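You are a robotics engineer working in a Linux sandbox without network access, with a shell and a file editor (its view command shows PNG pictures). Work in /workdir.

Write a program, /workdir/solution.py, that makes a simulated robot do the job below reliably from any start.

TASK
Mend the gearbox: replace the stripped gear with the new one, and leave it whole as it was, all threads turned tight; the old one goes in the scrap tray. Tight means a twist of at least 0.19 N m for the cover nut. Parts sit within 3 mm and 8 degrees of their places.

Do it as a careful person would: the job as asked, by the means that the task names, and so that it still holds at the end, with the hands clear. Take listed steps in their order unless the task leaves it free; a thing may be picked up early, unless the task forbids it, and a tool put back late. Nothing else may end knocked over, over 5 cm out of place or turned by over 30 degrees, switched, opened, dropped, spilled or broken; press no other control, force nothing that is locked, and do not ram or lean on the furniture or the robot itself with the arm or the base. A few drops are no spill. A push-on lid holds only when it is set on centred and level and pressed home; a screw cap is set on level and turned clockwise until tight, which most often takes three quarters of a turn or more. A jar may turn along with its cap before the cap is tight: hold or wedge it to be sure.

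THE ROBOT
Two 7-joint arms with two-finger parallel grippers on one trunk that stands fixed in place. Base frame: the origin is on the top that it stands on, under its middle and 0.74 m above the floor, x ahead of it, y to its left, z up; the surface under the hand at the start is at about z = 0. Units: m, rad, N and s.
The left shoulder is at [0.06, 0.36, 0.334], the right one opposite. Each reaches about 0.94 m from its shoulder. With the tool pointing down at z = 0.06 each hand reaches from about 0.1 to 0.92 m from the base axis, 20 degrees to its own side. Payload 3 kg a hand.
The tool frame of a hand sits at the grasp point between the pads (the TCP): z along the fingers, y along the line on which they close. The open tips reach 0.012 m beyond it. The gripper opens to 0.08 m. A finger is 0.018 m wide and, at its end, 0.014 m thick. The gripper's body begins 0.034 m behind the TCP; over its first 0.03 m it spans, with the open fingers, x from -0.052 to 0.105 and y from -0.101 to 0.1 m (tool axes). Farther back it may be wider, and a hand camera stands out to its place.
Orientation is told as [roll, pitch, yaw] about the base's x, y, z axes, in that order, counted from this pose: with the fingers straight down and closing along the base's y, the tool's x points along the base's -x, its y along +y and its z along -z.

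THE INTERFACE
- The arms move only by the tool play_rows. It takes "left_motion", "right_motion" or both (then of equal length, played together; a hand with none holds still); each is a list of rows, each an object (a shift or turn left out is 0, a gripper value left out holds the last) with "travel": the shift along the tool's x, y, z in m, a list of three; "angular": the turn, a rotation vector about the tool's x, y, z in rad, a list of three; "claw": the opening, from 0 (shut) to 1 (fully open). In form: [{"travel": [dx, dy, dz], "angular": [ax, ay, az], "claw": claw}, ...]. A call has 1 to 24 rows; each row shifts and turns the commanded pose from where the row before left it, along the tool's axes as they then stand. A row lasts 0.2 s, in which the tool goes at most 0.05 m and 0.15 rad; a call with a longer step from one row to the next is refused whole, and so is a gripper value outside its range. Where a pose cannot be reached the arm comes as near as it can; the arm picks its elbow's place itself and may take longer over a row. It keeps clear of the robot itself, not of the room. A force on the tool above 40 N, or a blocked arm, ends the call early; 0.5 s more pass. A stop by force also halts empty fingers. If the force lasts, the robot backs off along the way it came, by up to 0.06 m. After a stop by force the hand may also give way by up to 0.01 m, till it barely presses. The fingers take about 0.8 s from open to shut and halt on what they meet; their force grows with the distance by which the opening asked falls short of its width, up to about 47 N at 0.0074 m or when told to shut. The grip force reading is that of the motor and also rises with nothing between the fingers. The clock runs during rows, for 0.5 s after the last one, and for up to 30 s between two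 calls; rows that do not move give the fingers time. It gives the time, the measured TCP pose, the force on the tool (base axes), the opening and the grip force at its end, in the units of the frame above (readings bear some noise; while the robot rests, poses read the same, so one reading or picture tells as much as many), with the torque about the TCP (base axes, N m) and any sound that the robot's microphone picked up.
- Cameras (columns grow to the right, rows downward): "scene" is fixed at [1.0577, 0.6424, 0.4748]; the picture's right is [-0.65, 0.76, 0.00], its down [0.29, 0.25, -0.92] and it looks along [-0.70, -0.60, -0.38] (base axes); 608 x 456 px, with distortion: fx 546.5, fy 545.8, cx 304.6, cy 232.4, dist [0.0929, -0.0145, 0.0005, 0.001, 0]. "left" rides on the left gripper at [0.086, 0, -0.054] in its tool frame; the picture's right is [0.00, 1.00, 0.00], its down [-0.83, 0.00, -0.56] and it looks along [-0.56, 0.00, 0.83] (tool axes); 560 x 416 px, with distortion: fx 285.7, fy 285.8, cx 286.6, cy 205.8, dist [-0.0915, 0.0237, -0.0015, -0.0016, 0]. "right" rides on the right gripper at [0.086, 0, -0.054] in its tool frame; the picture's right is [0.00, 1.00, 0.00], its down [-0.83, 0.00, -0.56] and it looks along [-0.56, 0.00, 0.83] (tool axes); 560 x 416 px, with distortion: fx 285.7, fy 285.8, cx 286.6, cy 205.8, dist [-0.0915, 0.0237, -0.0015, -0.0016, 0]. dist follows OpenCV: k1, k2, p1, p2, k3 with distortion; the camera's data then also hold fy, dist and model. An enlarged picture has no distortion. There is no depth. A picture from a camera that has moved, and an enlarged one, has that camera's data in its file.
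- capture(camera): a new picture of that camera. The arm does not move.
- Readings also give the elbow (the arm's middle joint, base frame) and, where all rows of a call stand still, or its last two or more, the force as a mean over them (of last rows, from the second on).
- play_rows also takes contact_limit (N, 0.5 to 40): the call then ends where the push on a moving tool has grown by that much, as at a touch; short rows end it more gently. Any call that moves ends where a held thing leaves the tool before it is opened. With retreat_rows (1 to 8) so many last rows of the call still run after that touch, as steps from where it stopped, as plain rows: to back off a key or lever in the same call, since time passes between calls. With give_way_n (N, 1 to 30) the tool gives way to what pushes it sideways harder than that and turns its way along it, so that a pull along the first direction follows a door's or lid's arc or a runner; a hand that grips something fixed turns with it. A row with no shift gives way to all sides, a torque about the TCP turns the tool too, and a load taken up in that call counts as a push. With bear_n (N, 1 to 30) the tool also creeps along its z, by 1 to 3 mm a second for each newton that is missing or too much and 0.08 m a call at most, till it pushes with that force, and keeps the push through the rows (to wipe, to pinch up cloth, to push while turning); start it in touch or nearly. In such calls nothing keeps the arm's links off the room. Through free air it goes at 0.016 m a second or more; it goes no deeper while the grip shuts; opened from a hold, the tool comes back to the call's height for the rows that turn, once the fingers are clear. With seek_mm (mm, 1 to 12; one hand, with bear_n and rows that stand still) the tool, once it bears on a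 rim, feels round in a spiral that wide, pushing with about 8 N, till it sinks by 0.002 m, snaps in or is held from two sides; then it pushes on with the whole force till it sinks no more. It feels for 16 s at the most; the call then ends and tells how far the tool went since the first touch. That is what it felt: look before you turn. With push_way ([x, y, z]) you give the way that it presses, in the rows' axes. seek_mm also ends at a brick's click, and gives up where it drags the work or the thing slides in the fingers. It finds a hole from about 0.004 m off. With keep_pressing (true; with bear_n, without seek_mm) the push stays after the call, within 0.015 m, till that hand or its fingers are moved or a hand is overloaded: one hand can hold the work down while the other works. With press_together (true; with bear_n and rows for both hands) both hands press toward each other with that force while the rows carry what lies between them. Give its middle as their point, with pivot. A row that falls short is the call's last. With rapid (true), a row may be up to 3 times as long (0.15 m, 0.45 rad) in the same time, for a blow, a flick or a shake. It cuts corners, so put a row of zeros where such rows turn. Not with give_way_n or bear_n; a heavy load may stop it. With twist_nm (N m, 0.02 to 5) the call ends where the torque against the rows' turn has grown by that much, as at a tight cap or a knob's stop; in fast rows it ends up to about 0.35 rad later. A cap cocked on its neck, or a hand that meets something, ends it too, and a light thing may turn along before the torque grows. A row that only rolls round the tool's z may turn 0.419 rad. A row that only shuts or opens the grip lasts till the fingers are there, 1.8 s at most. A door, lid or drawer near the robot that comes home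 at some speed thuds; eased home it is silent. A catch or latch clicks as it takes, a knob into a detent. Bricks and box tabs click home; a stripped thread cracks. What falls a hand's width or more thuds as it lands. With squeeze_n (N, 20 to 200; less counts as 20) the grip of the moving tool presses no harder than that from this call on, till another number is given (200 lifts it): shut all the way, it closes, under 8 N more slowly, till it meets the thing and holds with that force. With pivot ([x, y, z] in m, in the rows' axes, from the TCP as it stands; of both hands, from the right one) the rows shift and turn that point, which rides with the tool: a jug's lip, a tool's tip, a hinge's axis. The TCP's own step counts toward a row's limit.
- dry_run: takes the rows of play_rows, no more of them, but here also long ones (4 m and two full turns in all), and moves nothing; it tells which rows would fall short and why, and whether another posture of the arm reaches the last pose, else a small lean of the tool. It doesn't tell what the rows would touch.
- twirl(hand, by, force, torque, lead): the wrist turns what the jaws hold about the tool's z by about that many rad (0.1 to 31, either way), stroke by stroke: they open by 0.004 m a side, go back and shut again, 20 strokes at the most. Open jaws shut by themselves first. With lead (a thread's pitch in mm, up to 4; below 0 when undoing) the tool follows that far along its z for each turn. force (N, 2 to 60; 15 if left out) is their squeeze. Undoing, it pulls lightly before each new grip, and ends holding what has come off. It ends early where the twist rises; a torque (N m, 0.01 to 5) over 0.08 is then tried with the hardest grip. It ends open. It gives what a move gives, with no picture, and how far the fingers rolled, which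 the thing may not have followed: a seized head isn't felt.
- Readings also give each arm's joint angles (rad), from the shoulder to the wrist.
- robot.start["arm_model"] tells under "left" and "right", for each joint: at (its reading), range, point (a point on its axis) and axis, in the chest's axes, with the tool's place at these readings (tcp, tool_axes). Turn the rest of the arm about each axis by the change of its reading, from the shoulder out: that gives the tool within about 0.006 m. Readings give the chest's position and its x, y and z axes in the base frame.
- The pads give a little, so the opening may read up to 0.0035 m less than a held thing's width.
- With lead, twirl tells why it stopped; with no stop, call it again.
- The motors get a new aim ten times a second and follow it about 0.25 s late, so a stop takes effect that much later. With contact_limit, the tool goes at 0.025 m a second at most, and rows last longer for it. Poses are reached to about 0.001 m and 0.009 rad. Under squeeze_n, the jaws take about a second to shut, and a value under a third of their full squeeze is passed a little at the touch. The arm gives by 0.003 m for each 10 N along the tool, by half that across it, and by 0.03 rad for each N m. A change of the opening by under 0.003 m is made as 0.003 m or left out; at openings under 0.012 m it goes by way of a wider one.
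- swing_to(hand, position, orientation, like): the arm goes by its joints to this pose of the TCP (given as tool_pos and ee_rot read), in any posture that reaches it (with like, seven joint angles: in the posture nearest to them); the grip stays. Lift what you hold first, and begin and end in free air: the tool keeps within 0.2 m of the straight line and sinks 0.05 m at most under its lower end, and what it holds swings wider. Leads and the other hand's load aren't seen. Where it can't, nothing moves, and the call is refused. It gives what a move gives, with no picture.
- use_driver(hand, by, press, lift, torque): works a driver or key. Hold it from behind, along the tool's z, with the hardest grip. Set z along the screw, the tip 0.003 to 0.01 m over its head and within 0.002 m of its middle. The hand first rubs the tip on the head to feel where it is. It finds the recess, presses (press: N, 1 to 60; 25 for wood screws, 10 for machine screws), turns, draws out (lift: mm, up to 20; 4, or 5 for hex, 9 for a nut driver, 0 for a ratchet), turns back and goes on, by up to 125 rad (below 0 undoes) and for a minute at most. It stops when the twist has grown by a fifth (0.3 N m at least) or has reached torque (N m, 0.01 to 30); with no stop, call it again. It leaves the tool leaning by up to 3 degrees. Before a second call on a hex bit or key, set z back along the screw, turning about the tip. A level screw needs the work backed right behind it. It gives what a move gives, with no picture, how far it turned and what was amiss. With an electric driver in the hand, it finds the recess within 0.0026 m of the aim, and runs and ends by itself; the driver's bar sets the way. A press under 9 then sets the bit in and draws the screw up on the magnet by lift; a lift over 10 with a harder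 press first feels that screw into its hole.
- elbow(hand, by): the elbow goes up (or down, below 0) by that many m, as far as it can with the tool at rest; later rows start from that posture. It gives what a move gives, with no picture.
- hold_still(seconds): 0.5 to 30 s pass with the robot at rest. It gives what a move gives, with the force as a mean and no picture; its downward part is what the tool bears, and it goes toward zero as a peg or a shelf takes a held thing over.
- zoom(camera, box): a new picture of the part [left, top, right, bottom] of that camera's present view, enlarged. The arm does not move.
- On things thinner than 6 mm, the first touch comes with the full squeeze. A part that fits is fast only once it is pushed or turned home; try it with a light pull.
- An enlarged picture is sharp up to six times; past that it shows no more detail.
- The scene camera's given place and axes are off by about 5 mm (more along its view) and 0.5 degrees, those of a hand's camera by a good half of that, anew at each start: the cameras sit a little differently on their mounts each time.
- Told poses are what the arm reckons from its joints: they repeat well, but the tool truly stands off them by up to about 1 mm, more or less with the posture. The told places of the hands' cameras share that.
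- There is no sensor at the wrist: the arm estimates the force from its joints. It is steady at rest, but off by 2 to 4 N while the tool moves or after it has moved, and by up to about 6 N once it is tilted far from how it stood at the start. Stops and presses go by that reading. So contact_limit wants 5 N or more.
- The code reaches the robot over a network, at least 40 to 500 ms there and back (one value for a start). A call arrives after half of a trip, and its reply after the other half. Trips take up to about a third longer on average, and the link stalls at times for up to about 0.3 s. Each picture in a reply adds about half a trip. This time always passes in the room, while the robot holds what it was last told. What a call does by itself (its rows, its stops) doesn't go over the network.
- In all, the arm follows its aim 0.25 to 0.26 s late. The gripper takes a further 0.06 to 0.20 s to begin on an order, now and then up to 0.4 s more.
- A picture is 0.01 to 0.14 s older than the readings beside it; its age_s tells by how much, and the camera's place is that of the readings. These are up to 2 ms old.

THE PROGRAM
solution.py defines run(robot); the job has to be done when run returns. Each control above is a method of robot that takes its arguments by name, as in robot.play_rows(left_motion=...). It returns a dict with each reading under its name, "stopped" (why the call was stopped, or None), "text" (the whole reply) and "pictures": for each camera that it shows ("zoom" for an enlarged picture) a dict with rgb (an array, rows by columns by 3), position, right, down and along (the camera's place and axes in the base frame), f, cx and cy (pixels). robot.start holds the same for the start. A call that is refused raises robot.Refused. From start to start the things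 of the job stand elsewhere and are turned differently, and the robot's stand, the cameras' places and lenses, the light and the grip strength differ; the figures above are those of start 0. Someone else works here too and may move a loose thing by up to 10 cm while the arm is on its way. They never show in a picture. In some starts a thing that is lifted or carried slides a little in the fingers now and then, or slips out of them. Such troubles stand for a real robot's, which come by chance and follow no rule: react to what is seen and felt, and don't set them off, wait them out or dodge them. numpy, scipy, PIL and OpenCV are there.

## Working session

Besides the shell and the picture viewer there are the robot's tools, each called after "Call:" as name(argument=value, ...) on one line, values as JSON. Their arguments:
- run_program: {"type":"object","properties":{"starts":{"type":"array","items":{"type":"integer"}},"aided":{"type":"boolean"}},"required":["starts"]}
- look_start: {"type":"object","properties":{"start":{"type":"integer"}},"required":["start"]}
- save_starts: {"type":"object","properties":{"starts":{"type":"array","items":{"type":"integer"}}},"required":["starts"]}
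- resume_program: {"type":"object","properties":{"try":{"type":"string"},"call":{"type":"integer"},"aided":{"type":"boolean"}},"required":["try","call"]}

Start 0 reads:
clock: 0.0
left_tool_pos: [0.4805, 0.2952, 0.3553]
left_ee_rot: [0.0, 0.0, 0.002]
left_force: [0.2, -0.2, 0.3]
left_wrist_torque: [0.06, -0.03, 0.03]
left_gripper_width: 0.08
left_gripper_force: 0.1
left_joint angles: [0.098, -0.389, 0.051, 2.417, 0.021, 1.115, 0.136]
left_elbow: [0.016, 0.3601, 0.658]
right_tool_pos: [0.6893, -0.1168, 0.2844]
right_ee_rot: [0.0, 0.0, 0.002]
right_force: [0.0, 0.0, 0.0]
right_wrist_torque: [0.01, -0.01, 0.0]
right_gripper_width: 0.08
right_gripper_force: 0.1
right_joint angles: [0.349, 0.426, 0.024, 1.602, -0.01, 1.112, 0.375]
right_elbow: [0.2531, -0.2881, 0.5881]
chest position: [-0.0001, 0.0, 0.334]
chest axes: [[1.0, 0.0004, 0.0], [-0.0004, 1.0, 0.0], [0.0, 0.0, 1.0]]
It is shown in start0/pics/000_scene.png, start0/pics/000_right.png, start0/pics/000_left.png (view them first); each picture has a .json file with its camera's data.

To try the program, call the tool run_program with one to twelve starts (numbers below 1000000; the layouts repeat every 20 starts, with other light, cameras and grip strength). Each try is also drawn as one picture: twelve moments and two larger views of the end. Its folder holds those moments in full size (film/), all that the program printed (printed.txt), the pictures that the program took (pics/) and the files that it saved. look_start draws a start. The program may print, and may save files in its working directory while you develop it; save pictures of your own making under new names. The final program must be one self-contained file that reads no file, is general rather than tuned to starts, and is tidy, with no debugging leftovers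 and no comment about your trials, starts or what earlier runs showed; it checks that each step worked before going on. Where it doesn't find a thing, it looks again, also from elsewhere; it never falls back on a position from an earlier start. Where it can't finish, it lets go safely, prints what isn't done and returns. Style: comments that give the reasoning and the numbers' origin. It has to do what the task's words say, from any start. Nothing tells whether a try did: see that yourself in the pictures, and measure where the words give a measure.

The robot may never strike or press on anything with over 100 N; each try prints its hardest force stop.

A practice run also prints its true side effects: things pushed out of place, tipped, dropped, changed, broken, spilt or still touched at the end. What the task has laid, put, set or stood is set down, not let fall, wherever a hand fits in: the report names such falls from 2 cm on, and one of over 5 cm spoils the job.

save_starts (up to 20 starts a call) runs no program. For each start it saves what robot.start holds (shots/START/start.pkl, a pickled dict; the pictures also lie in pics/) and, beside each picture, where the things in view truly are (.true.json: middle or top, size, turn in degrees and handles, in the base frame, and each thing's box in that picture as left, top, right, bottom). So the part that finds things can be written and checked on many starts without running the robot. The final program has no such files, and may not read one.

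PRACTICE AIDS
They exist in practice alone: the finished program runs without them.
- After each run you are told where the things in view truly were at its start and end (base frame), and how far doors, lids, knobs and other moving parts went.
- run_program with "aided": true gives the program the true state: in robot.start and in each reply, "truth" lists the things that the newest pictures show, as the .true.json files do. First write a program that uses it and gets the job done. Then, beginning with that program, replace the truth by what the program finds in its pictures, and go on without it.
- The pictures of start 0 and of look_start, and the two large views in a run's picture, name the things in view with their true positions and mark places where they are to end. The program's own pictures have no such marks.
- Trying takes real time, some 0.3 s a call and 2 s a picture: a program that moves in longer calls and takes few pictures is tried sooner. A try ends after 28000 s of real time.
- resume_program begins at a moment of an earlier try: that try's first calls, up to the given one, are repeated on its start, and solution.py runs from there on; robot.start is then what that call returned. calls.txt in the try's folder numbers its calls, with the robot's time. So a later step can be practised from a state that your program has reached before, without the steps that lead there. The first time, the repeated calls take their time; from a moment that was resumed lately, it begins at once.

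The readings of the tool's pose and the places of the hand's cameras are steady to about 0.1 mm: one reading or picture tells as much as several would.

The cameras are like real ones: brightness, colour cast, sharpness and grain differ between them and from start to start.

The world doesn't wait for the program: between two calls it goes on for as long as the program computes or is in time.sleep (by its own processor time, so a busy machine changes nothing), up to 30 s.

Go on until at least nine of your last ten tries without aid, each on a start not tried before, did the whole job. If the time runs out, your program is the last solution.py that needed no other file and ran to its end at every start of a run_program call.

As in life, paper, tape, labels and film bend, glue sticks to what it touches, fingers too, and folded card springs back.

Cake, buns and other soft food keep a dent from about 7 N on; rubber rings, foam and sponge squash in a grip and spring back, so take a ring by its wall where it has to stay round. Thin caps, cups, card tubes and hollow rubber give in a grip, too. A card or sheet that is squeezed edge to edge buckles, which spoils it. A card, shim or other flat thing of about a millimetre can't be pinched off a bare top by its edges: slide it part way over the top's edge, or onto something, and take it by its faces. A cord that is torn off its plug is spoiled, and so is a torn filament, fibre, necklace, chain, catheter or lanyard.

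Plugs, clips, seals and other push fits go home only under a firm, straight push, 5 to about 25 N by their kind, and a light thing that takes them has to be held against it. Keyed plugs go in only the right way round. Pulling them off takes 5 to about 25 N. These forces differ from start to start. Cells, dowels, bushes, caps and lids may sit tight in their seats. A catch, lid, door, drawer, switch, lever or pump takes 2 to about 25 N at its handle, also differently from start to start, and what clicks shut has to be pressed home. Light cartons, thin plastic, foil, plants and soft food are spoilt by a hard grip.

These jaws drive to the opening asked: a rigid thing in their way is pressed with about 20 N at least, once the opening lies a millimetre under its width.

```bash
cd /workdir; ls -laR . | head -50; cat start0/pics/*.json; nproc; free -g; python3 -c "import cv2, scipy, numpy; print(cv2.__version__, scipy.__version__, numpy.__version__)"
```

```text
.:
total 16
drwxr-xr-x  4 agent agent 4096 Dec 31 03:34 .
drwxr-xr-x 22 root  root  4096 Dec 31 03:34 ..
drwxr-xr-x  2 agent agent 4096 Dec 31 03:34 pics
drwxr-xr-x  3 agent agent 4096 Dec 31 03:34 start0

./pics:
total 8
drwxr-xr-x 2 agent agent 4096 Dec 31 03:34 .
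drwxr-xr-x 4 agent agent 4096 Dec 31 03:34 ..

./start0:
total 12
drwxr-xr-x 3 agent agent 4096 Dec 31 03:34 .
drwxr-xr-x 4 agent agent 4096 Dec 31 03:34 ..
drwxr-xr-x 2 agent agent 4096 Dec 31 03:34 pics

./start0/pics:
total 1108
drwxr-xr-x 2 agent agent   4096 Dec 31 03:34 .
drwxr-xr-x 3 agent agent   4096 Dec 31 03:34 ..
-rw-r--r-- 1 agent agent    274 Jan  1  1970 000_left.json
-rw-r--r-- 1 agent agent 363136 Jan  1  1970 000_left.png
-rw-r--r-- 1 agent agent    277 Jan  1  1970 000_right.json
-rw-r--r-- 1 agent agent 274455 Jan  1  1970 000_right.png
-rw-r--r-- 1 agent agent    274 Jan  1  1970 000_scene.json
-rw-r--r-- 1 agent agent 468573 Jan  1  1970 000_scene.png
{"position": [0.3949, 0.294, 0.4092], "right": [-0.0024, 1.0, -0.001], "down": [0.8267, 0.0026, 0.5626], "along": [0.5626, 0.0006, -0.8267], "f": 285.7, "cx": 286.6, "cy": 205.8, "fy": 285.8, "dist": [-0.0915, 0.0237, -0.0015, -0.0016, 0], "model": "radial", "age_s": 0.035}{"position": [0.6031, -0.1177, 0.3391], "right": [-0.0016, 1.0, -0.0011], "down": [0.8267, 0.0019, 0.5627], "along": [0.5627, 0.0001, -0.8267], "f": 285.7, "cx": 286.6, "cy": 205.8, "fy": 285.8, "dist": [-0.0915, 0.0237, -0.0015, -0.0016, 0], "model": "radial", "age_s": 0.018}{"position": [1.0577, 0.6424, 0.4748], "right": [-0.6477, 0.7619, 0.0], "down": [0.2924, 0.2485, -0.9234], "along": [-0.7036, -0.5981, -0.3838], "f": 546.5, "cx": 304.6, "cy": 232.4, "fy": 545.8, "dist": [0.0929, -0.0145, 0.0005, 0.001, 0], "model": "radial", "age_s": 0.03}2
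               total        used        free      shared  buff/cache   available
Mem:               3           0           3           0           0           3
Swap:              0           0           0
4.12.0 1.16.1 2.3.5
```

View /workdir/start0/pics/000_scene.png

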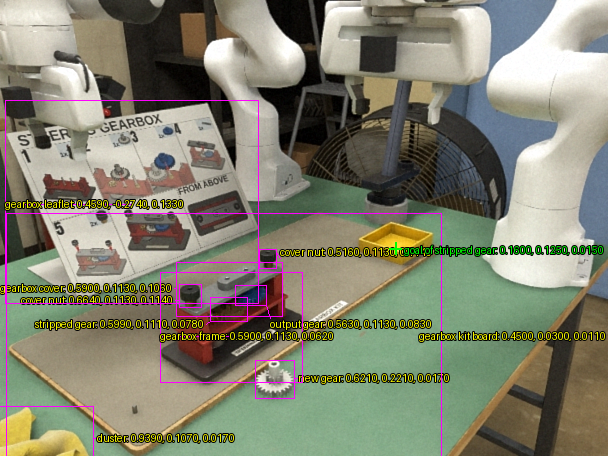

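View /workdir/start0/pics/000_right.png

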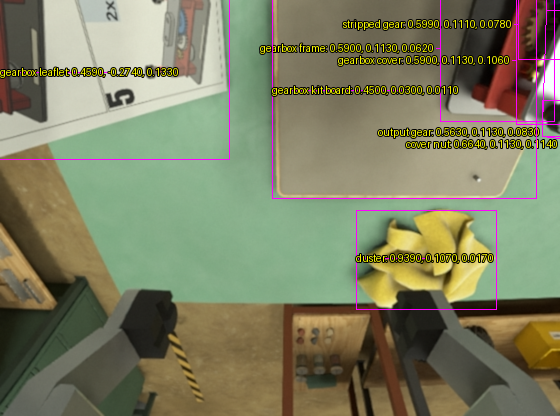

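View /workdir/start0/pics/000_left.png

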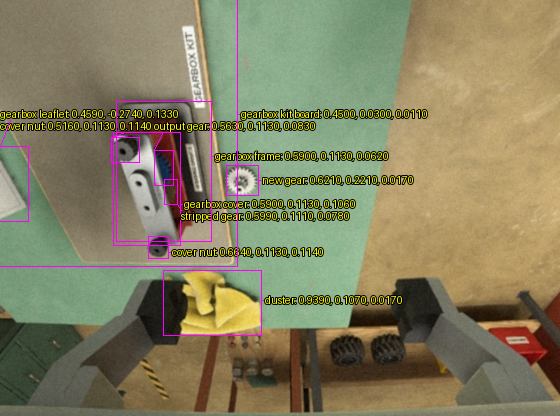

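Call:
save_starts(starts=[0,1,2,3,4,5,6,7,8,9,10,11,12,13,14,15,16,17,18,19])

```text
shots/0: start.pkl, pics/000_scene.true.json, pics/000_right.true.json, pics/000_left.true.json
shots/1: start.pkl, pics/000_scene.true.json, pics/000_right.true.json, pics/000_left.true.json
shots/2: start.pkl, pics/000_scene.true.json, pics/000_right.true.json, pics/000_left.true.json
shots/3: start.pkl, pics/000_scene.true.json, pics/000_right.true.json, pics/000_left.true.json
shots/4: start.pkl, pics/000_scene.true.json, pics/000_right.true.json, pics/000_left.true.json
shots/5: start.pkl, pics/000_scene.true.json, pics/000_right.true.json, pics/000_left.true.json
shots/6: start.pkl, pics/000_scene.true.json, pics/000_right.true.json, pics/000_left.true.json
shots/7: start.pkl, pics/000_scene.true.json, pics/000_right.true.json, pics/000_left.true.json
shots/8: start.pkl, pics/000_scene.true.json, pics/000_right.true.json, pics/000_left.true.json
shots/9: start.pkl, pics/000_scene.true.json, pics/000_right.true.json, pics/000_left.true.json
shots/10: start.pkl, pics/000_scene.true.json, pics/000_right.true.json, pics/000_left.true.json
shots/11: start.pkl, pics/000_scene.true.json, pics/000_right.true.json, pics/000_left.true.json
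shots/12: start.pkl, pics/000_scene.true.json, pics/000_right.true.json, pics/000_left.true.json
shots/13: start.pkl, pics/000_scene.true.json, pics/000_right.true.json, pics/000_left.true.json
shots/14: start.pkl, pics/000_scene.true.json, pics/000_right.true.json, pics/000_left.true.json
shots/15: start.pkl, pics/000_scene.true.json, pics/000_right.true.json, pics/000_left.true.json
shots/16: start.pkl, pics/000_scene.true.json, pics/000_right.true.json, pics/000_left.true.json
shots/17: start.pkl, pics/000_scene.true.json, pics/000_right.true.json, pics/000_left.true.json
shots/18: start.pkl, pics/000_scene.true.json, pics/000_right.true.json, pics/000_left.true.json
shots/19: start.pkl, pics/000_scene.true.json, pics/000_right.true.json, pics/000_left.true.json
```

```bash
cd /workdir; ls shots/0 shots/0/pics; cat shots/0/pics/000_scene.true.json; python3 -c "
import pickle
d=pickle.load(open('shots/0/start.pkl','rb'))
for k,v in d.items():
    if k=='pictures':
        for c,p in v.items(): print(c,{a:(b if a!='rgb' else b.shape) for a,b in p.items()})
    else: print(k,v)
"
```

```text
shots/0:
pics
start.pkl

shots/0/pics:
000_left.json
000_left.png
000_left.true.json
000_right.json
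000_right.png
000_right.true.json
000_scene.json
000_scene.png
000_scene.true.json
{"time_s": 0.0, "things": [{"name": "new gear", "centre": [0.621, 0.221, 0.017], "size": [0.051, 0.051, 0.034], "yaw": -67.0, "tilt": 0, "foot_top_z": [0.0, 0.034], "box": [255, 360, 294, 398]}, {"name": "output gear", "centre": [0.563, 0.113, 0.083], "size": [0.055, 0.055, 0.025], "yaw": -180.0, "tilt": 0, "foot_top_z": [0.071, 0.095], "box": [235, 285, 266, 305]}, {"name": "gearbox cover", "centre": [0.59, 0.113, 0.106], "size": [0.168, 0.044, 0.019], "yaw": -180.0, "tilt": 0, "foot_top_z": [0.096, 0.115], "box": [176, 262, 282, 316]}, {"name": "cover nut", "centre": [0.664, 0.113, 0.114], "size": [0.025, 0.025, 0.024], "yaw": -180.0, "tilt": 0, "foot_top_z": [0.102, 0.126], "box": [179, 284, 201, 307]}, {"name": "cover nut", "centre": [0.516, 0.113, 0.114], "size": [0.025, 0.025, 0.024], "yaw": -180.0, "tilt": 0, "foot_top_z": [0.102, 0.126], "box": [259, 249, 276, 268]}, {"name": "stripped gear", "centre": [0.599, 0.111, 0.078], "size": [0.051, 0.047, 0.034], "yaw": -180.0, "tilt": 0, "foot_top_z": [0.061, 0.095], "box": [210, 297, 247, 321]}, {"name": "scrap tray", "top": [0.16, 0.125, 0.015], "size": [0.108, 0.088], "yaw": -180.0}, {"name": "gearbox leaflet", "centre": [0.459, -0.274, 0.133], "size": [0.42, 0.193, 0.265], "yaw": 179.0, "tilt": 0, "foot_top_z": [0.0, 0.265], "box": [5, 100, 258, 303]}, {"name": "gearbox frame", "centre": [0.59, 0.113, 0.062], "size": [0.2, 0.1, 0.101], "yaw": -180.0, "tilt": 0, "foot_top_z": [0.011, 0.112], "box": [160, 272, 302, 382]}, {"name": "gearbox kit board", "centre": [0.45, 0.03, 0.011], "size": [0.72, 0.32, 0.021], "yaw": -180.0, "tilt": 0, "foot_top_z": [0.0, 0.021], "box": [6, 213, 441, 459]}, {"name": "duster", "centre": [0.939, 0.107, 0.017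], "corners": [[0.855, 0.033, 0.017], [0.982, 0.004, 0.003], [1.026, 0.23, 0.005], [0.846, 0.163, 0.011]], "top_z": 0.057, "own_corners": [[0.971, 0.078, 0.001], [0.849, 0.043, 0.004], [0.849, 0.072, 0.001], [0.983, 0.212, 0.002]], "lies_open": 0.33, "box": [-15, 406, 93, 472]}]}stopped None
text clock: 0.0
left_tool_pos: [0.4805, 0.2952, 0.3553]
left_ee_rot: [0.0, 0.0, 0.002]
left_force: [0.2, -0.2, 0.3]
left_wrist_torque: [0.06, -0.03, 0.03]
left_gripper_width: 0.08
left_gripper_force: 0.1
left_joint angles: [0.098, -0.389, 0.051, 2.417, 0.021, 1.115, 0.136]
left_elbow: [0.016, 0.3601, 0.658]
right_tool_pos: [0.6893, -0.1168, 0.2844]
right_ee_rot: [0.0, 0.0, 0.002]
right_force: [0.0, 0.0, 0.0]
right_wrist_torque: [0.01, -0.01, 0.0]
right_gripper_width: 0.08
right_gripper_force: 0.1
right_joint angles: [0.349, 0.426, 0.024, 1.602, -0.01, 1.112, 0.375]
right_elbow: [0.2531, -0.2881, 0.5881]
chest position: [-0.0001, 0.0, 0.334]
chest axes: [[1.0, 0.0004, 0.0], [-0.0004, 1.0, 0.0], [0.0, 0.0, 1.0]]
clock 0.0
left_tool_pos [0.4805, 0.2952, 0.3553]
left_ee_rot [0.0, 0.0, 0.002]
left_force [0.2, -0.2, 0.3]
left_wrist_torque [0.06, -0.03, 0.03]
left_gripper_width 0.08
left_gripper_force 0.1
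left_joint angles [0.098, -0.389, 0.051, 2.417, 0.021, 1.115, 0.136]
left_elbow [0.016, 0.3601, 0.658]
right_tool_pos [0.6893, -0.1168, 0.2844]
right_ee_rot [0.0, 0.0, 0.002]
right_force [0.0, 0.0, 0.0]
right_wrist_torque [0.01, -0.01, 0.0]
right_gripper_width 0.08
right_gripper_force 0.1
right_joint angles [0.349, 0.426, 0.024, 1.602, -0.01, 1.112, 0.375]
right_elbow [0.2531, -0.2881, 0.5881]
chest position [-0.0001, 0.0, 0.334]
chest axes [[1.0, 0.0004, 0.0], [-0.0004, 1.0, 0.0], [0.0, 0.0, 1.0]]
scene {'position': array([1.0577, 0.6424, 0.4748]), 'right': array([-0.6477,  0.7619,  0.    ]), 'down': array([ 0.2924,  0.2485, -0.9234]), 'along': array([-0.7036, -0.5981, -0.3838]), 'f': 546.5, 'cx': 304.6, 'cy': 232.4, 'fy': 545.8, 'dist': array([ 0.0929, -0.0145,  0.0005,  0.001 ,  0.    ]), 'model': 'radial', 'age_s': 0.03, 'rgb': (456, 608, 3)}
right {'position': array([ 0.6031, -0.1177,  0.3391]), 'right': array([-0.0016,  1.    , -0.0011]), 'down': array([0.8267, 0.0019, 0.5627]), 'along': array([ 5.627e-01,  1.000e-04, -8.267e-01]), 'f': 285.7, 'cx': 286.6, 'cy': 205.8, 'fy': 285.8, 'dist': array([-0.0915,  0.0237, -0.0015, -0.0016,  0.    ]), 'model': 'radial', 'age_s': 0.018, 'rgb': (416, 560, 3)}
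left {'position': array([0.3949, 0.294 , 0.4092]), 'right': array([-0.0024,  1.    , -0.001 ]), 'down': array([0.8267, 0.0026, 0.5626]), 'along': array([ 5.626e-01,  6.000e-04, -8.267e-01]), 'f': 285.7, 'cx': 286.6, 'cy': 205.8, 'fy': 285.8, 'dist': array([-0.0915,  0.0237, -0.0015, -0.0016,  0.    ]), 'model': 'radial', 'age_s': 0.035, 'rgb': (416, 560, 3)}
arm_model {'left': {'at': [0.09774, -0.38956, 0.05079, 2.41641, 0.02164, 1.11457, 0.13648], 'range': [[-2.86234, 2.86234], [-1.72788, 1.72788], [-2.86234, 2.86234], [0.10472, 3.03687], [-2.86234, 2.86234], [-0.57596, 3.12414], [-3.64774, 2.07694]], 'point': [[0.06, 0.36, 0.0], [0.06, 0.36, 0.0], [-0.0594, 0.3717, 0.2924], [0.016, 0.3601, 0.3237], [0.3933, 0.3069, 0.2284], [0.3933, 0.3069, 0.2284], [0.4805, 0.2951, 0.1214]], 'axis': [[0.0, 0.0, -1.0], [0.0976, 0.9952, 0.0], [0.3779, -0.0371, -0.9251], [0.1443, 0.9894, 0.0193], [-0.8894, 0.1211, 0.4409], [0.1348, 0.9909, -0.0002], [0.0004, 0.0001, 1.0]], 'slides': [False, False, False, False, False, False, False], 'tcp': [0.4805, 0.2951, 0.0214], 'tool_axes': [[-1.0, -0.0013, 0.0004], [-0.0013, 1.0, -0.0001], [-0.0004, -0.0001, -1.0]]}, 'right': {'at': [0.34837, 0.42656, 0.02391, 1.60291, -0.011, 1.11247, 0.37455], 'range': [[-2.86234, 2.86234], [-1.72788, 1.72788], [-2.86234, 2.86234], [0.10472, 3.03687], [-2.86234, 2.86234], [-0.57596, 3.12414], [-3.64774, 2.07694]], 'point': [[0.06, -0.36, 0.0], [0.06, -0.36, 0.0], [0.1829, -0.3154, 0.2877], [0.2528, -0.2879, 0.2536], [0.6075, -0.1492, 0.1576], [0.6075, -0.1492, 0.1576], [0.6894, -0.117, 0.0506]], 'axis': [[0.0, 0.0, 1.0], [-0.3413, 0.9399, 0.0], [0.3889, 0.1412, 0.9104], [-0.3617, 0.9322, 0.0099], [0.8344, 0.3285, -0.4427], [-0.3663, 0.9305, 0.0], [-0.0002, -0.0001, -1.0]], 'slides': [False, False, False, False, False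, False, False], 'tcp': [0.6894, -0.117, -0.0494], 'tool_axes': [[-1.0, -0.0005, 0.0002], [-0.0005, 1.0, -0.0001], [-0.0002, -0.0001, -1.0]]}}
```

```bash
cd /workdir; python3 -c "
import pickle,json
for s in range(20):
    d=pickle.load(open(f'shots/{s}/start.pkl','rb'))
    print('=====',s,d['left_tool_pos'],d['left_ee_rot'],d['right_tool_pos'],d['right_ee_rot'],d['chest position'],d['pictures']['scene']['position'],d['pictures']['scene']['rgb'].shape,d['pictures']['left']['rgb'].shape)
    seen={}
    for c in ['scene','left','right']:
        for t in json.load(open(f'shots/{s}/pics/000_{c}.true.json'))['things']:
            k=(t['name'],tuple(t.get('centre',t.get('top'))))
            seen.setdefault(k,[t,[]])[1].append(c[0])
    for k,(t,c) in sorted(seen.items()):
        print('  ',k,t.get('size'),t.get('yaw'),t.get('tilt'),t.get('foot_top_z'),''.join(c))
"
python3 - <<'E'
from PIL import Image
import numpy as np
for part in range(2):
    ims=[Image.open(f'/workdir/shots/{s}/pics/000_scene.png').convert('RGB').resize((608,456)) for s in range(part*10,part*10+10)]
    W=Image.new('RGB',(608*3,456*4))
    for i,im in enumerate(ims): W.paste(im,((i%3)*608,(i//3)*456))
    W.save(f'/workdir/pics/m{part}.png')
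E
```

```text
===== 0 [0.4805, 0.2952, 0.3553] [0.0, 0.0, 0.002] [0.6893, -0.1168, 0.2844] [0.0, 0.0, 0.002] [-0.0001, 0.0, 0.334] [1.0577 0.6424 0.4748] (456, 608, 3) (416, 560, 3)
   ('cover nut', (0.516, 0.113, 0.114)) [0.025, 0.025, 0.024] -180.0 0 [0.102, 0.126] slr
   ('cover nut', (0.664, 0.113, 0.114)) [0.025, 0.025, 0.024] -180.0 0 [0.102, 0.126] slr
   ('duster', (0.939, 0.107, 0.017)) None None None None slr
   ('gearbox cover', (0.59, 0.113, 0.106)) [0.168, 0.044, 0.019] -180.0 0 [0.096, 0.115] slr
   ('gearbox frame', (0.59, 0.113, 0.062)) [0.2, 0.1, 0.101] -180.0 0 [0.011, 0.112] slr
   ('gearbox kit board', (0.45, 0.03, 0.011)) [0.72, 0.32, 0.021] -180.0 0 [0.0, 0.021] slr
   ('gearbox leaflet', (0.459, -0.274, 0.133)) [0.42, 0.193, 0.265] 179.0 0 [0.0, 0.265] slr
   ('new gear', (0.621, 0.221, 0.017)) [0.051, 0.051, 0.034] -67.0 0 [0.0, 0.034] slr
   ('output gear', (0.563, 0.113, 0.083)) [0.055, 0.055, 0.025] -180.0 0 [0.071, 0.095] slr
   ('scrap tray', (0.16, 0.125, 0.015)) [0.108, 0.088] -180.0 None None slr
   ('stripped gear', (0.599, 0.111, 0.078)) [0.051, 0.047, 0.034] -180.0 0 [0.061, 0.095] slr
===== 1 [0.5296, 0.3272, 0.3388] [0.0, 0.0, 0.0] [0.5975, -0.1436, 0.2823] [0.0, 0.0, 0.0] [-0.0, 0.0, 0.3341] [1.2728 0.8105 0.8551] (456, 608, 3) (416, 560, 3)
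   ('cover nut', (0.516, 0.113, 0.114)) [0.025, 0.025, 0.024] -180.0 0 [0.102, 0.126] slr
   ('cover nut', (0.664, 0.113, 0.114)) [0.025, 0.025, 0.024] -180.0 0 [0.102, 0.126] slr
   ('gearbox cover', (0.59, 0.113, 0.106)) [0.168, 0.044, 0.019] 180.0 0 [0.096, 0.115] slr
   ('gearbox frame', (0.59, 0.113, 0.062)) [0.2, 0.1, 0.101] 180.0 0 [0.011, 0.112] slr
   ('gearbox kit board', (0.45, 0.03, 0.011)) [0.72, 0.32, 0.021] 180.0 0 [0.0, 0.021] slr
   ('gearbox leaflet', (0.547, -0.276, 0.133)) [0.42, 0.193, 0.265] -174.0 0 [0.0, 0.265] slr
   ('new gear', (0.784, 0.217, 0.022)) [0.051, 0.051, 0.034] -166.0 13 [-0.001, 0.046] slr
   ('output gear', (0.563, 0.113, 0.083)) [0.055, 0.055, 0.025] 180.0 0 [0.071, 0.095] slr
   ('scrap tray', (0.16, 0.125, 0.015)) [0.108, 0.088] 180.0 None None slr
   ('stripped gear', (0.599, 0.111, 0.078)) [0.051, 0.047, 0.034] 180.0 0 [0.061, 0.095] slr
===== 2 [0.5415, 0.3529, 0.2939] [0.0, -0.002, 0.0] [0.5332, -0.1511, 0.381] [0.0, 0.002, 0.0] [-0.0001, -0.0002, 0.3339] [0.9378 0.4603 0.8575] (456, 608, 3) (416, 560, 3)
   ('cover nut', (0.516, 0.113, 0.114)) [0.025, 0.025, 0.024] -180.0 0 [0.102, 0.126] slr
   ('cover nut', (0.664, 0.113, 0.114)) [0.025, 0.025, 0.024] -180.0 0 [0.102, 0.126] slr
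   ('gearbox cover', (0.59, 0.113, 0.106)) [0.168, 0.044, 0.019] 180.0 0 [0.096, 0.115] slr
   ('gearbox frame', (0.59, 0.113, 0.062)) [0.2, 0.1, 0.101] 180.0 0 [0.011, 0.112] slr
   ('gearbox kit board', (0.45, 0.03, 0.011)) [0.72, 0.32, 0.021] -180.0 0 [0.0, 0.021] slr
   ('gearbox leaflet', (0.518, -0.264, 0.133)) [0.42, 0.193, 0.265] -175.0 0 [0.0, 0.265] slr
   ('new gear', (0.798, 0.091, 0.028)) [0.051, 0.051, 0.034] 84.0 0 [0.011, 0.045] slr
   ('output gear', (0.563, 0.113, 0.083)) [0.055, 0.055, 0.025] -180.0 0 [0.071, 0.095] slr
   ('scrap tray', (0.16, 0.125, 0.015)) [0.108, 0.088] -180.0 None None slr
   ('stripped gear', (0.599, 0.111, 0.078)) [0.051, 0.047, 0.034] -180.0 0 [0.061, 0.095] slr
===== 3 [0.5189, 0.3678, 0.358] [0.0, 0.0, 0.0] [0.6694, -0.1769, 0.3631] [0.0, 0.0, 0.0] [0.0002, 0.0002, 0.3341] [1.7039 0.834  1.0046] (456, 608, 3) (416, 560, 3)
   ('cover nut', (0.516, 0.113, 0.114)) [0.025, 0.025, 0.024] -180.0 0 [0.102, 0.126] slr
   ('cover nut', (0.664, 0.113, 0.114)) [0.025, 0.025, 0.024] -180.0 0 [0.102, 0.126] slr
   ('gearbox cover', (0.59, 0.113, 0.106)) [0.168, 0.044, 0.019] -180.0 0 [0.096, 0.115] slr
   ('gearbox frame', (0.59, 0.113, 0.062)) [0.2, 0.1, 0.101] -180.0 0 [0.011, 0.112] slr
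   ('gearbox leaflet', (0.551, -0.283, 0.133)) [0.42, 0.193, 0.265] 174.0 0 [0.0, 0.265] slr
   ('new gear', (0.624, 0.219, 0.017)) [0.051, 0.051, 0.034] 117.0 0 [0.0, 0.034] slr
   ('output gear', (0.563, 0.113, 0.083)) [0.055, 0.055, 0.025] -180.0 0 [0.071, 0.095] slr
   ('scrap tray', (0.16, 0.125, 0.015)) [0.108, 0.088] -180.0 None None slr
   ('stripped gear', (0.599, 0.111, 0.078)) [0.051, 0.047, 0.034] -180.0 0 [0.061, 0.095] slr
===== 4 [0.4406, 0.3336, 0.3689] [0.002, 0.0, -0.005] [0.537, -0.089, 0.3361] [0.0, 0.0, 0.0] [-0.0001, -0.0001, 0.3341] [1.2417 0.5767 0.4021] (456, 608, 3) (416, 560, 3)
   ('cover nut', (0.516, 0.113, 0.114)) [0.025, 0.025, 0.024] -180.0 0 [0.102, 0.126] slr
   ('cover nut', (0.664, 0.113, 0.114)) [0.025, 0.025, 0.024] -180.0 0 [0.102, 0.126] slr
   ('gearbox cover', (0.59, 0.113, 0.106)) [0.168, 0.044, 0.019] 180.0 0 [0.096, 0.115] slr
   ('gearbox frame', (0.59, 0.113, 0.062)) [0.2, 0.1, 0.101] 180.0 0 [0.011, 0.112] slr
   ('gearbox kit board', (0.45, 0.03, 0.011)) [0.72, 0.32, 0.021] -180.0 0 [0.0, 0.021] slr
   ('gearbox leaflet', (0.489, -0.274, 0.133)) [0.42, 0.193, 0.265] 172.0 0 [0.0, 0.265] slr
   ('new gear', (0.784, 0.188, 0.028)) [0.051, 0.051, 0.034] 163.0 0 [0.011, 0.045] slr
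   ('output gear', (0.563, 0.113, 0.083)) [0.055, 0.055, 0.025] -180.0 0 [0.071, 0.095] slr
   ('stripped gear', (0.599, 0.111, 0.078)) [0.051, 0.047, 0.034] -180.0 0 [0.061, 0.095] slr
===== 5 [0.4677, 0.276, 0.3776] [-0.002, 0.0, -0.002] [0.5421, -0.0566, 0.3718] [0.0, 0.0, 0.0] [-0.0002, -0.0, 0.3341] [1.094  0.9588 0.8016] (456, 608, 3) (416, 560, 3)
   ('cover nut', (0.516, 0.113, 0.114)) [0.025, 0.025, 0.024] -180.0 0 [0.102, 0.126] slr
   ('cover nut', (0.664, 0.113, 0.114)) [0.025, 0.025, 0.024] -180.0 0 [0.102, 0.126] slr
   ('gearbox cover', (0.59, 0.113, 0.106)) [0.168, 0.044, 0.019] 180.0 0 [0.096, 0.115] slr
   ('gearbox frame', (0.59, 0.113, 0.062)) [0.2, 0.1, 0.101] 180.0 0 [0.011, 0.112] slr
   ('gearbox kit board', (0.45, 0.03, 0.011)) [0.72, 0.32, 0.021] 180.0 0 [0.0, 0.021] slr
   ('gearbox leaflet', (0.466, -0.296, 0.133)) [0.42, 0.193, 0.265] -175.0 0 [0.0, 0.265] slr
   ('new gear', (0.715, 0.209, 0.023)) [0.051, 0.051, 0.034] -100.0 16 [-0.001, 0.048] slr
   ('output gear', (0.563, 0.113, 0.083)) [0.055, 0.055, 0.025] 180.0 0 [0.071, 0.095] slr
   ('scrap tray', (0.16, 0.125, 0.015)) [0.108, 0.088] 180.0 None None slr
   ('stripped gear', (0.599, 0.111, 0.078)) [0.051, 0.047, 0.034] 180.0 0 [0.061, 0.095] slr
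===== 6 [0.4471, 0.3888, 0.3859] [0.0, 0.0, 0.0] [0.6596, -0.1346, 0.3238] [0.0, 0.0, 0.0] [-0.0, 0.0, 0.3339] [1.2216 0.643  0.9428] (456, 608, 3) (416, 560, 3)
   ('cover nut', (0.516, 0.113, 0.114)) [0.025, 0.025, 0.024] -180.0 0 [0.102, 0.126] slr
   ('cover nut', (0.664, 0.113, 0.114)) [0.025, 0.025, 0.024] -180.0 0 [0.102, 0.126] slr
   ('gearbox cover', (0.59, 0.113, 0.106)) [0.168, 0.044, 0.019] 180.0 0 [0.096, 0.115] slr
   ('gearbox frame', (0.59, 0.113, 0.062)) [0.2, 0.1, 0.101] 180.0 0 [0.011, 0.112] slr
   ('gearbox kit board', (0.45, 0.03, 0.011)) [0.72, 0.32, 0.021] -180.0 0 [0.0, 0.021] slr
   ('gearbox leaflet', (0.379, -0.256, 0.133)) [0.42, 0.193, 0.265] -178.0 0 [0.0, 0.265] slr
   ('new gear', (0.63, 0.229, 0.017)) [0.051, 0.051, 0.034] -40.0 0 [0.0, 0.034] slr
   ('output gear', (0.563, 0.113, 0.083)) [0.055, 0.055, 0.025] -180.0 0 [0.071, 0.095] slr
   ('scrap tray', (0.16, 0.125, 0.015)) [0.108, 0.088] -180.0 None None slr
   ('stripped gear', (0.599, 0.111, 0.078)) [0.051, 0.047, 0.034] -180.0 0 [0.061, 0.095] slr
===== 7 [0.4652, 0.3369, 0.3186] [0.002, 0.0, -0.002] [0.6536, -0.1296, 0.2958] [0.0, 0.0, -0.002] [0.0, -0.0, 0.3339] [1.142  0.5258 0.453 ] (456, 608, 3) (416, 560, 3)
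   ('cover nut', (0.516, 0.113, 0.114)) [0.025, 0.025, 0.024] -180.0 0 [0.102, 0.126] slr
   ('cover nut', (0.664, 0.113, 0.114)) [0.025, 0.025, 0.024] -180.0 0 [0.102, 0.126] slr
   ('gearbox cover', (0.59, 0.113, 0.106)) [0.168, 0.044, 0.019] 180.0 0 [0.096, 0.115] slr
   ('gearbox frame', (0.59, 0.113, 0.062)) [0.2, 0.1, 0.101] 180.0 0 [0.011, 0.112] slr
   ('gearbox kit board', (0.45, 0.03, 0.011)) [0.72, 0.32, 0.021] -180.0 0 [0.0, 0.021] slr
   ('gearbox leaflet', (0.423, -0.274, 0.133)) [0.42, 0.193, 0.265] -178.0 0 [0.0, 0.265] slr
   ('new gear', (0.75, 0.084, 0.028)) [0.051, 0.051, 0.034] 77.0 0 [0.011, 0.045] slr
   ('output gear', (0.563, 0.113, 0.083)) [0.055, 0.055, 0.025] -180.0 0 [0.071, 0.095] slr
   ('scrap tray', (0.16, 0.125, 0.015)) [0.108, 0.088] -180.0 None None slr
   ('stripped gear', (0.599, 0.111, 0.078)) [0.051, 0.047, 0.034] -180.0 0 [0.061, 0.095] slr
===== 8 [0.5043, 0.3122, 0.3425] [0.0, 0.0, 0.002] [0.5593, -0.0707, 0.3395] [0.0, 0.0, 0.0] [-0.0, -0.0, 0.3339] [1.1065 0.4294 0.805 ] (456, 608, 3) (416, 560, 3)
   ('cover nut', (0.566, 0.113, 0.114)) [0.025, 0.025, 0.024] -180.0 0 [0.102, 0.126] slr
   ('cover nut', (0.714, 0.113, 0.114)) [0.025, 0.025, 0.024] -180.0 0 [0.102, 0.126] slr
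   ('gearbox cover', (0.64, 0.113, 0.106)) [0.168, 0.044, 0.019] 180.0 0 [0.096, 0.115] slr
   ('gearbox frame', (0.64, 0.113, 0.062)) [0.2, 0.1, 0.101] 180.0 0 [0.011, 0.112] slr
   ('gearbox kit board', (0.5, 0.03, 0.011)) [0.72, 0.32, 0.021] -180.0 0 [0.0, 0.021] slr
   ('gearbox leaflet', (0.553, -0.285, 0.133)) [0.42, 0.193, 0.265] 174.0 0 [0.0, 0.265] slr
   ('new gear', (0.807, 0.184, 0.028)) [0.051, 0.051, 0.034] -86.0 0 [0.011, 0.045] slr
   ('output gear', (0.613, 0.113, 0.083)) [0.055, 0.055, 0.025] -180.0 0 [0.071, 0.095] slr
   ('scrap tray', (0.21, 0.125, 0.015)) [0.108, 0.088] -180.0 None None slr
   ('stripped gear', (0.649, 0.111, 0.078)) [0.051, 0.047, 0.034] -180.0 0 [0.061, 0.095] slr
===== 9 [0.4191, 0.351, 0.3865] [-0.002, 0.0, 0.002] [0.5112, -0.0575, 0.3752] [-0.002, 0.0, 0.0] [0.0001, 0.0001, 0.3339] [1.0696 0.6594 1.1431] (456, 608, 3) (416, 560, 3)
   ('cover nut', (0.516, 0.113, 0.114)) [0.025, 0.025, 0.024] -180.0 0 [0.102, 0.126] slr
   ('cover nut', (0.664, 0.113, 0.114)) [0.025, 0.025, 0.024] -180.0 0 [0.102, 0.126] slr
   ('gearbox cover', (0.59, 0.113, 0.106)) [0.168, 0.044, 0.019] 180.0 0 [0.096, 0.115] slr
   ('gearbox frame', (0.59, 0.113, 0.062)) [0.2, 0.1, 0.101] 180.0 0 [0.011, 0.112] slr
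   ('gearbox kit board', (0.45, 0.03, 0.011)) [0.72, 0.32, 0.021] -180.0 0 [0.0, 0.021] slr
   ('gearbox leaflet', (0.458, -0.291, 0.133)) [0.42, 0.193, 0.265] 174.0 0 [0.0, 0.265] slr
   ('new gear', (0.737, 0.183, 0.028)) [0.051, 0.051, 0.034] 180.0 0 [0.011, 0.045] slr
   ('output gear', (0.563, 0.113, 0.083)) [0.055, 0.055, 0.025] -180.0 0 [0.071, 0.095] slr
   ('scrap tray', (0.16, 0.125, 0.015)) [0.108, 0.088] -180.0 None None slr
   ('stripped gear', (0.599, 0.111, 0.078)) [0.051, 0.047, 0.034] -180.0 0 [0.061, 0.095] slr
===== 10 [0.5988, 0.3569, 0.2992] [0.0, 0.0, 0.0] [0.5291, -0.1613, 0.385] [0.0, 0.0, 0.0] [-0.0, 0.0, 0.334] [1.097  0.4895 0.6517] (456, 608, 3) (416, 560, 3)
   ('cover nut', (0.516, 0.113, 0.114)) [0.025, 0.025, 0.024] -180.0 0 [0.102, 0.126] slr
   ('cover nut', (0.664, 0.113, 0.114)) [0.025, 0.025, 0.024] -180.0 0 [0.102, 0.126] slr
   ('gearbox cover', (0.59, 0.113, 0.106)) [0.168, 0.044, 0.019] -180.0 0 [0.096, 0.115] slr
   ('gearbox frame', (0.59, 0.113, 0.062)) [0.2, 0.1, 0.101] -180.0 0 [0.011, 0.112] slr
   ('gearbox kit board', (0.45, 0.03, 0.011)) [0.72, 0.32, 0.021] -180.0 0 [0.0, 0.021] slr
   ('gearbox leaflet', (0.498, -0.264, 0.133)) [0.42, 0.193, 0.265] 175.0 0 [0.0, 0.265] slr
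   ('new gear', (0.771, 0.106, 0.028)) [0.051, 0.051, 0.034] -76.0 0 [0.011, 0.045] slr
   ('output gear', (0.563, 0.113, 0.083)) [0.055, 0.055, 0.025] 180.0 0 [0.071, 0.095] slr
   ('stripped gear', (0.6, 0.111, 0.078)) [0.051, 0.047, 0.034] 180.0 0 [0.061, 0.095] slr
===== 11 [0.521, 0.4208, 0.2897] [0.0, 0.0, 0.0] [0.6601, -0.1279, 0.2941] [-0.002, 0.002, 0.0] [-0.0001, -0.0, 0.3339] [0.9052 0.5538 0.83  ] (456, 608, 3) (416, 560, 3)
   ('cover nut', (0.516, 0.113, 0.114)) [0.025, 0.025, 0.024] -180.0 0 [0.102, 0.126] slr
   ('cover nut', (0.664, 0.113, 0.114)) [0.025, 0.025, 0.024] -180.0 0 [0.102, 0.126] slr
   ('gearbox cover', (0.59, 0.113, 0.106)) [0.168, 0.044, 0.019] 180.0 0 [0.096, 0.115] slr
   ('gearbox frame', (0.59, 0.113, 0.062)) [0.2, 0.1, 0.101] 180.0 0 [0.011, 0.112] slr
   ('gearbox kit board', (0.45, 0.03, 0.011)) [0.72, 0.32, 0.021] -180.0 0 [0.0, 0.021] slr
   ('gearbox leaflet', (0.516, -0.29, 0.133)) [0.42, 0.193, 0.265] -176.0 0 [0.0, 0.265] slr
   ('new gear', (0.782, 0.174, 0.028)) [0.051, 0.051, 0.034] 10.0 0 [0.011, 0.045] slr
   ('output gear', (0.563, 0.113, 0.083)) [0.055, 0.055, 0.025] -180.0 0 [0.071, 0.095] slr
   ('stripped gear', (0.599, 0.111, 0.078)) [0.051, 0.047, 0.034] -180.0 0 [0.061, 0.095] slr
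===== 12 [0.4697, 0.3166, 0.3513] [0.0, 0.0, 0.0] [0.6861, -0.1249, 0.3458] [0.0, 0.0, 0.0] [0.0001, 0.0, 0.3341] [0.9333 0.5618 0.7698] (456, 608, 3) (416, 560, 3)
   ('cover nut', (0.516, 0.113, 0.114)) [0.025, 0.025, 0.024] -180.0 0 [0.102, 0.126] slr
   ('cover nut', (0.664, 0.113, 0.114)) [0.025, 0.025, 0.024] -180.0 0 [0.102, 0.126] slr
   ('gearbox cover', (0.59, 0.113, 0.106)) [0.168, 0.044, 0.019] 180.0 0 [0.096, 0.115] slr
   ('gearbox frame', (0.59, 0.113, 0.062)) [0.2, 0.1, 0.101] 180.0 0 [0.011, 0.112] slr
   ('gearbox kit board', (0.45, 0.03, 0.011)) [0.72, 0.32, 0.021] 180.0 0 [0.0, 0.021] slr
   ('gearbox leaflet', (0.496, -0.282, 0.133)) [0.42, 0.193, 0.265] -173.0 0 [0.0, 0.265] slr
   ('new gear', (0.741, 0.201, 0.025)) [0.051, 0.051, 0.034] 159.0 21 [-0.003, 0.053] slr
   ('output gear', (0.563, 0.113, 0.083)) [0.055, 0.055, 0.025] 180.0 0 [0.071, 0.095] slr
   ('scrap tray', (0.16, 0.125, 0.015)) [0.108, 0.088] 180.0 None None slr
   ('stripped gear', (0.599, 0.111, 0.078)) [0.051, 0.047, 0.034] 180.0 0 [0.061, 0.095] slr
===== 13 [0.5737, 0.3498, 0.3842] [0.0, -0.002, -0.002] [0.4808, -0.0621, 0.3771] [0.0, 0.002, 0.0] [0.0002, -0.0002, 0.334] [1.0635 0.6174 0.621 ] (456, 608, 3) (416, 560, 3)
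   ('cover nut', (0.566, 0.113, 0.114)) [0.025, 0.025, 0.024] -180.0 0 [0.102, 0.126] slr
   ('cover nut', (0.714, 0.113, 0.114)) [0.025, 0.025, 0.024] -180.0 0 [0.102, 0.126] slr
   ('gearbox cover', (0.64, 0.113, 0.106)) [0.168, 0.044, 0.019] 180.0 0 [0.096, 0.115] slr
   ('gearbox frame', (0.64, 0.113, 0.062)) [0.2, 0.1, 0.101] 180.0 0 [0.011, 0.112] slr
   ('gearbox kit board', (0.5, 0.03, 0.011)) [0.72, 0.32, 0.021] -180.0 0 [0.0, 0.021] slr
   ('gearbox leaflet', (0.59, -0.251, 0.133)) [0.42, 0.193, 0.265] -179.0 0 [0.0, 0.265] slr
   ('new gear', (0.829, 0.098, 0.028)) [0.051, 0.051, 0.034] -30.0 0 [0.011, 0.045] slr
   ('output gear', (0.613, 0.113, 0.083)) [0.055, 0.055, 0.025] -180.0 0 [0.071, 0.095] slr
   ('scrap tray', (0.21, 0.125, 0.015)) [0.108, 0.088] -180.0 None None slr
   ('stripped gear', (0.649, 0.111, 0.078)) [0.051, 0.047, 0.034] -180.0 0 [0.061, 0.095] slr
===== 14 [0.5448, 0.3938, 0.2927] [0.0, 0.0, 0.0] [0.5515, -0.0894, 0.3293] [0.0, 0.0, 0.0] [-0.0002, 0.0001, 0.3341] [0.9133 0.4554 0.7657] (456, 608, 3) (416, 560, 3)
   ('cover nut', (0.516, 0.113, 0.114)) [0.025, 0.025, 0.024] -180.0 0 [0.102, 0.126] slr
   ('cover nut', (0.664, 0.113, 0.114)) [0.025, 0.025, 0.024] -180.0 0 [0.102, 0.126] slr
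   ('gearbox cover', (0.59, 0.113, 0.106)) [0.168, 0.044, 0.019] 180.0 0 [0.096, 0.115] slr
   ('gearbox frame', (0.59, 0.113, 0.062)) [0.2, 0.1, 0.101] 180.0 0 [0.011, 0.112] slr
   ('gearbox kit board', (0.45, 0.03, 0.011)) [0.72, 0.32, 0.021] -180.0 0 [0.0, 0.021] slr
   ('gearbox leaflet', (0.492, -0.284, 0.133)) [0.42, 0.193, 0.265] -172.0 0 [0.0, 0.265] slr
   ('new gear', (0.442, 0.168, 0.028)) [0.051, 0.051, 0.034] 31.0 0 [0.011, 0.045] slr
   ('output gear', (0.563, 0.113, 0.083)) [0.055, 0.055, 0.025] -180.0 0 [0.071, 0.095] slr
   ('stripped gear', (0.599, 0.111, 0.078)) [0.051, 0.047, 0.034] -180.0 0 [0.061, 0.095] slr
===== 15 [0.4719, 0.304, 0.3313] [0.0, 0.0, 0.0] [0.5527, -0.0891, 0.292] [0.0, 0.0, 0.0] [-0.0001, 0.0002, 0.3341] [1.0887 0.497  0.7658] (456, 608, 3) (416, 560, 3)
   ('cover nut', (0.516, 0.113, 0.114)) [0.025, 0.025, 0.024] -180.0 0 [0.102, 0.126] slr
   ('cover nut', (0.664, 0.113, 0.114)) [0.025, 0.025, 0.024] -180.0 0 [0.102, 0.126] slr
   ('gearbox cover', (0.59, 0.113, 0.106)) [0.168, 0.044, 0.019] 180.0 0 [0.096, 0.115] slr
   ('gearbox frame', (0.59, 0.113, 0.062)) [0.2, 0.1, 0.101] 180.0 0 [0.011, 0.112] slr
   ('gearbox kit board', (0.45, 0.03, 0.011)) [0.72, 0.32, 0.021] -180.0 0 [0.0, 0.021] slr
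   ('gearbox leaflet', (0.533, -0.262, 0.133)) [0.42, 0.193, 0.265] 174.0 0 [0.0, 0.265] slr
   ('new gear', (0.797, 0.181, 0.028)) [0.051, 0.051, 0.034] -103.0 0 [0.011, 0.045] slr
   ('output gear', (0.563, 0.113, 0.083)) [0.055, 0.055, 0.025] -180.0 0 [0.071, 0.095] slr
   ('scrap tray', (0.16, 0.125, 0.015)) [0.108, 0.088] -180.0 None None slr
   ('stripped gear', (0.599, 0.111, 0.078)) [0.051, 0.047, 0.034] -180.0 0 [0.061, 0.095] slr
===== 16 [0.4615, 0.3384, 0.3289] [0.0, 0.002, 0.0] [0.549, -0.1432, 0.3535] [0.0, 0.0, 0.0] [-0.0001, 0.0001, 0.334] [0.9325 0.5277 0.8748] (456, 608, 3) (416, 560, 3)
   ('cover nut', (0.516, 0.113, 0.114)) [0.025, 0.025, 0.024] -180.0 0 [0.102, 0.126] slr
   ('cover nut', (0.664, 0.113, 0.114)) [0.025, 0.025, 0.024] -180.0 0 [0.102, 0.126] slr
   ('gearbox cover', (0.59, 0.113, 0.106)) [0.168, 0.044, 0.019] -180.0 0 [0.096, 0.115] slr
   ('gearbox frame', (0.59, 0.113, 0.062)) [0.2, 0.1, 0.101] -180.0 0 [0.011, 0.112] slr
   ('gearbox kit board', (0.45, 0.03, 0.011)) [0.72, 0.32, 0.021] -180.0 0 [0.0, 0.021] slr
   ('gearbox leaflet', (0.452, -0.25, 0.133)) [0.42, 0.193, 0.265] 178.0 0 [0.0, 0.265] slr
   ('new gear', (0.792, 0.205, 0.024)) [0.051, 0.051, 0.034] -114.0 18 [-0.002, 0.051] slr
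   ('output gear', (0.563, 0.113, 0.083)) [0.055, 0.055, 0.025] -180.0 0 [0.071, 0.095] slr
   ('stripped gear', (0.599, 0.111, 0.078)) [0.051, 0.047, 0.034] -180.0 0 [0.061, 0.095] slr
===== 17 [0.4517, 0.3103, 0.3526] [-0.002, 0.002, 0.0] [0.5853, -0.0894, 0.3228] [0.0, 0.0, 0.0] [0.0001, -0.0, 0.3339] [0.9117 0.6129 0.7611] (456, 608, 3) (416, 560, 3)
   ('cover nut', (0.516, 0.113, 0.114)) [0.025, 0.025, 0.024] -180.0 0 [0.102, 0.126] slr
   ('cover nut', (0.664, 0.113, 0.114)) [0.025, 0.025, 0.024] -180.0 0 [0.102, 0.126] slr
   ('gearbox cover', (0.59, 0.113, 0.106)) [0.168, 0.044, 0.019] 180.0 0 [0.096, 0.115] slr
   ('gearbox frame', (0.59, 0.113, 0.062)) [0.2, 0.1, 0.101] 180.0 0 [0.011, 0.112] slr
   ('gearbox kit board', (0.45, 0.03, 0.011)) [0.72, 0.32, 0.021] 180.0 0 [0.0, 0.021] slr
   ('gearbox leaflet', (0.56, -0.292, 0.133)) [0.42, 0.193, 0.265] -174.0 0 [0.0, 0.265] slr
   ('new gear', (0.62, 0.209, 0.023)) [0.051, 0.051, 0.034] -7.0 16 [-0.001, 0.047] slr
   ('output gear', (0.563, 0.113, 0.083)) [0.055, 0.055, 0.025] 180.0 0 [0.071, 0.095] slr
   ('scrap tray', (0.16, 0.125, 0.015)) [0.108, 0.088] 180.0 None None slr
   ('stripped gear', (0.599, 0.111, 0.078)) [0.051, 0.047, 0.034] 180.0 0 [0.061, 0.095] slr
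===== 18 [0.4569, 0.3005, 0.3586] [0.0, 0.0, 0.0] [0.5535, -0.1034, 0.3604] [0.0, 0.002, 0.0] [0.0002, -0.0001, 0.334] [0.8426 0.4551 0.8747] (456, 608, 3) (416, 560, 3)
   ('cover nut', (0.516, 0.113, 0.114)) [0.025, 0.025, 0.024] -180.0 0 [0.102, 0.126] slr
   ('cover nut', (0.664, 0.113, 0.114)) [0.025, 0.025, 0.024] -180.0 0 [0.102, 0.126] slr
   ('gearbox cover', (0.59, 0.113, 0.106)) [0.168, 0.044, 0.019] 180.0 0 [0.096, 0.115] slr
   ('gearbox frame', (0.59, 0.113, 0.062)) [0.2, 0.1, 0.101] 180.0 0 [0.011, 0.112] slr
   ('gearbox kit board', (0.45, 0.03, 0.011)) [0.72, 0.32, 0.021] -180.0 0 [0.0, 0.021] slr
   ('gearbox leaflet', (0.381, -0.248, 0.133)) [0.42, 0.193, 0.265] 178.0 0 [0.0, 0.265] slr
   ('new gear', (0.763, 0.1, 0.028)) [0.051, 0.051, 0.034] 117.0 0 [0.011, 0.045] slr
   ('output gear', (0.563, 0.113, 0.083)) [0.055, 0.055, 0.025] -180.0 0 [0.071, 0.095] slr
   ('stripped gear', (0.599, 0.111, 0.078)) [0.051, 0.047, 0.034] -180.0 0 [0.061, 0.095] slr
===== 19 [0.478, 0.3165, 0.3655] [0.0, 0.0, 0.0] [0.6679, -0.1373, 0.3794] [0.0, 0.0, 0.0] [-0.0001, 0.0001, 0.3342] [1.5282 0.7674 1.1672] (456, 608, 3) (416, 560, 3)
   ('cover nut', (0.516, 0.113, 0.114)) [0.025, 0.025, 0.024] -180.0 0 [0.102, 0.126] slr
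   ('cover nut', (0.664, 0.113, 0.114)) [0.025, 0.025, 0.024] -180.0 0 [0.102, 0.126] slr
   ('gearbox cover', (0.59, 0.113, 0.106)) [0.168, 0.044, 0.019] 180.0 0 [0.096, 0.115] slr
   ('gearbox frame', (0.59, 0.113, 0.062)) [0.2, 0.1, 0.101] 180.0 0 [0.011, 0.112] slr
   ('gearbox leaflet', (0.51, -0.27, 0.133)) [0.42, 0.193, 0.265] 179.0 0 [0.0, 0.265] slr
   ('new gear', (0.746, 0.087, 0.028)) [0.051, 0.051, 0.034] 64.0 0 [0.011, 0.045] slr
   ('output gear', (0.563, 0.113, 0.083)) [0.055, 0.055, 0.025] -180.0 0 [0.071, 0.095] slr
   ('scrap tray', (0.16, 0.125, 0.015)) [0.108, 0.088] -180.0 None None slr
   ('stripped gear', (0.599, 0.111, 0.078)) [0.051, 0.047, 0.034] -180.0 0 [0.061, 0.095] slr
```

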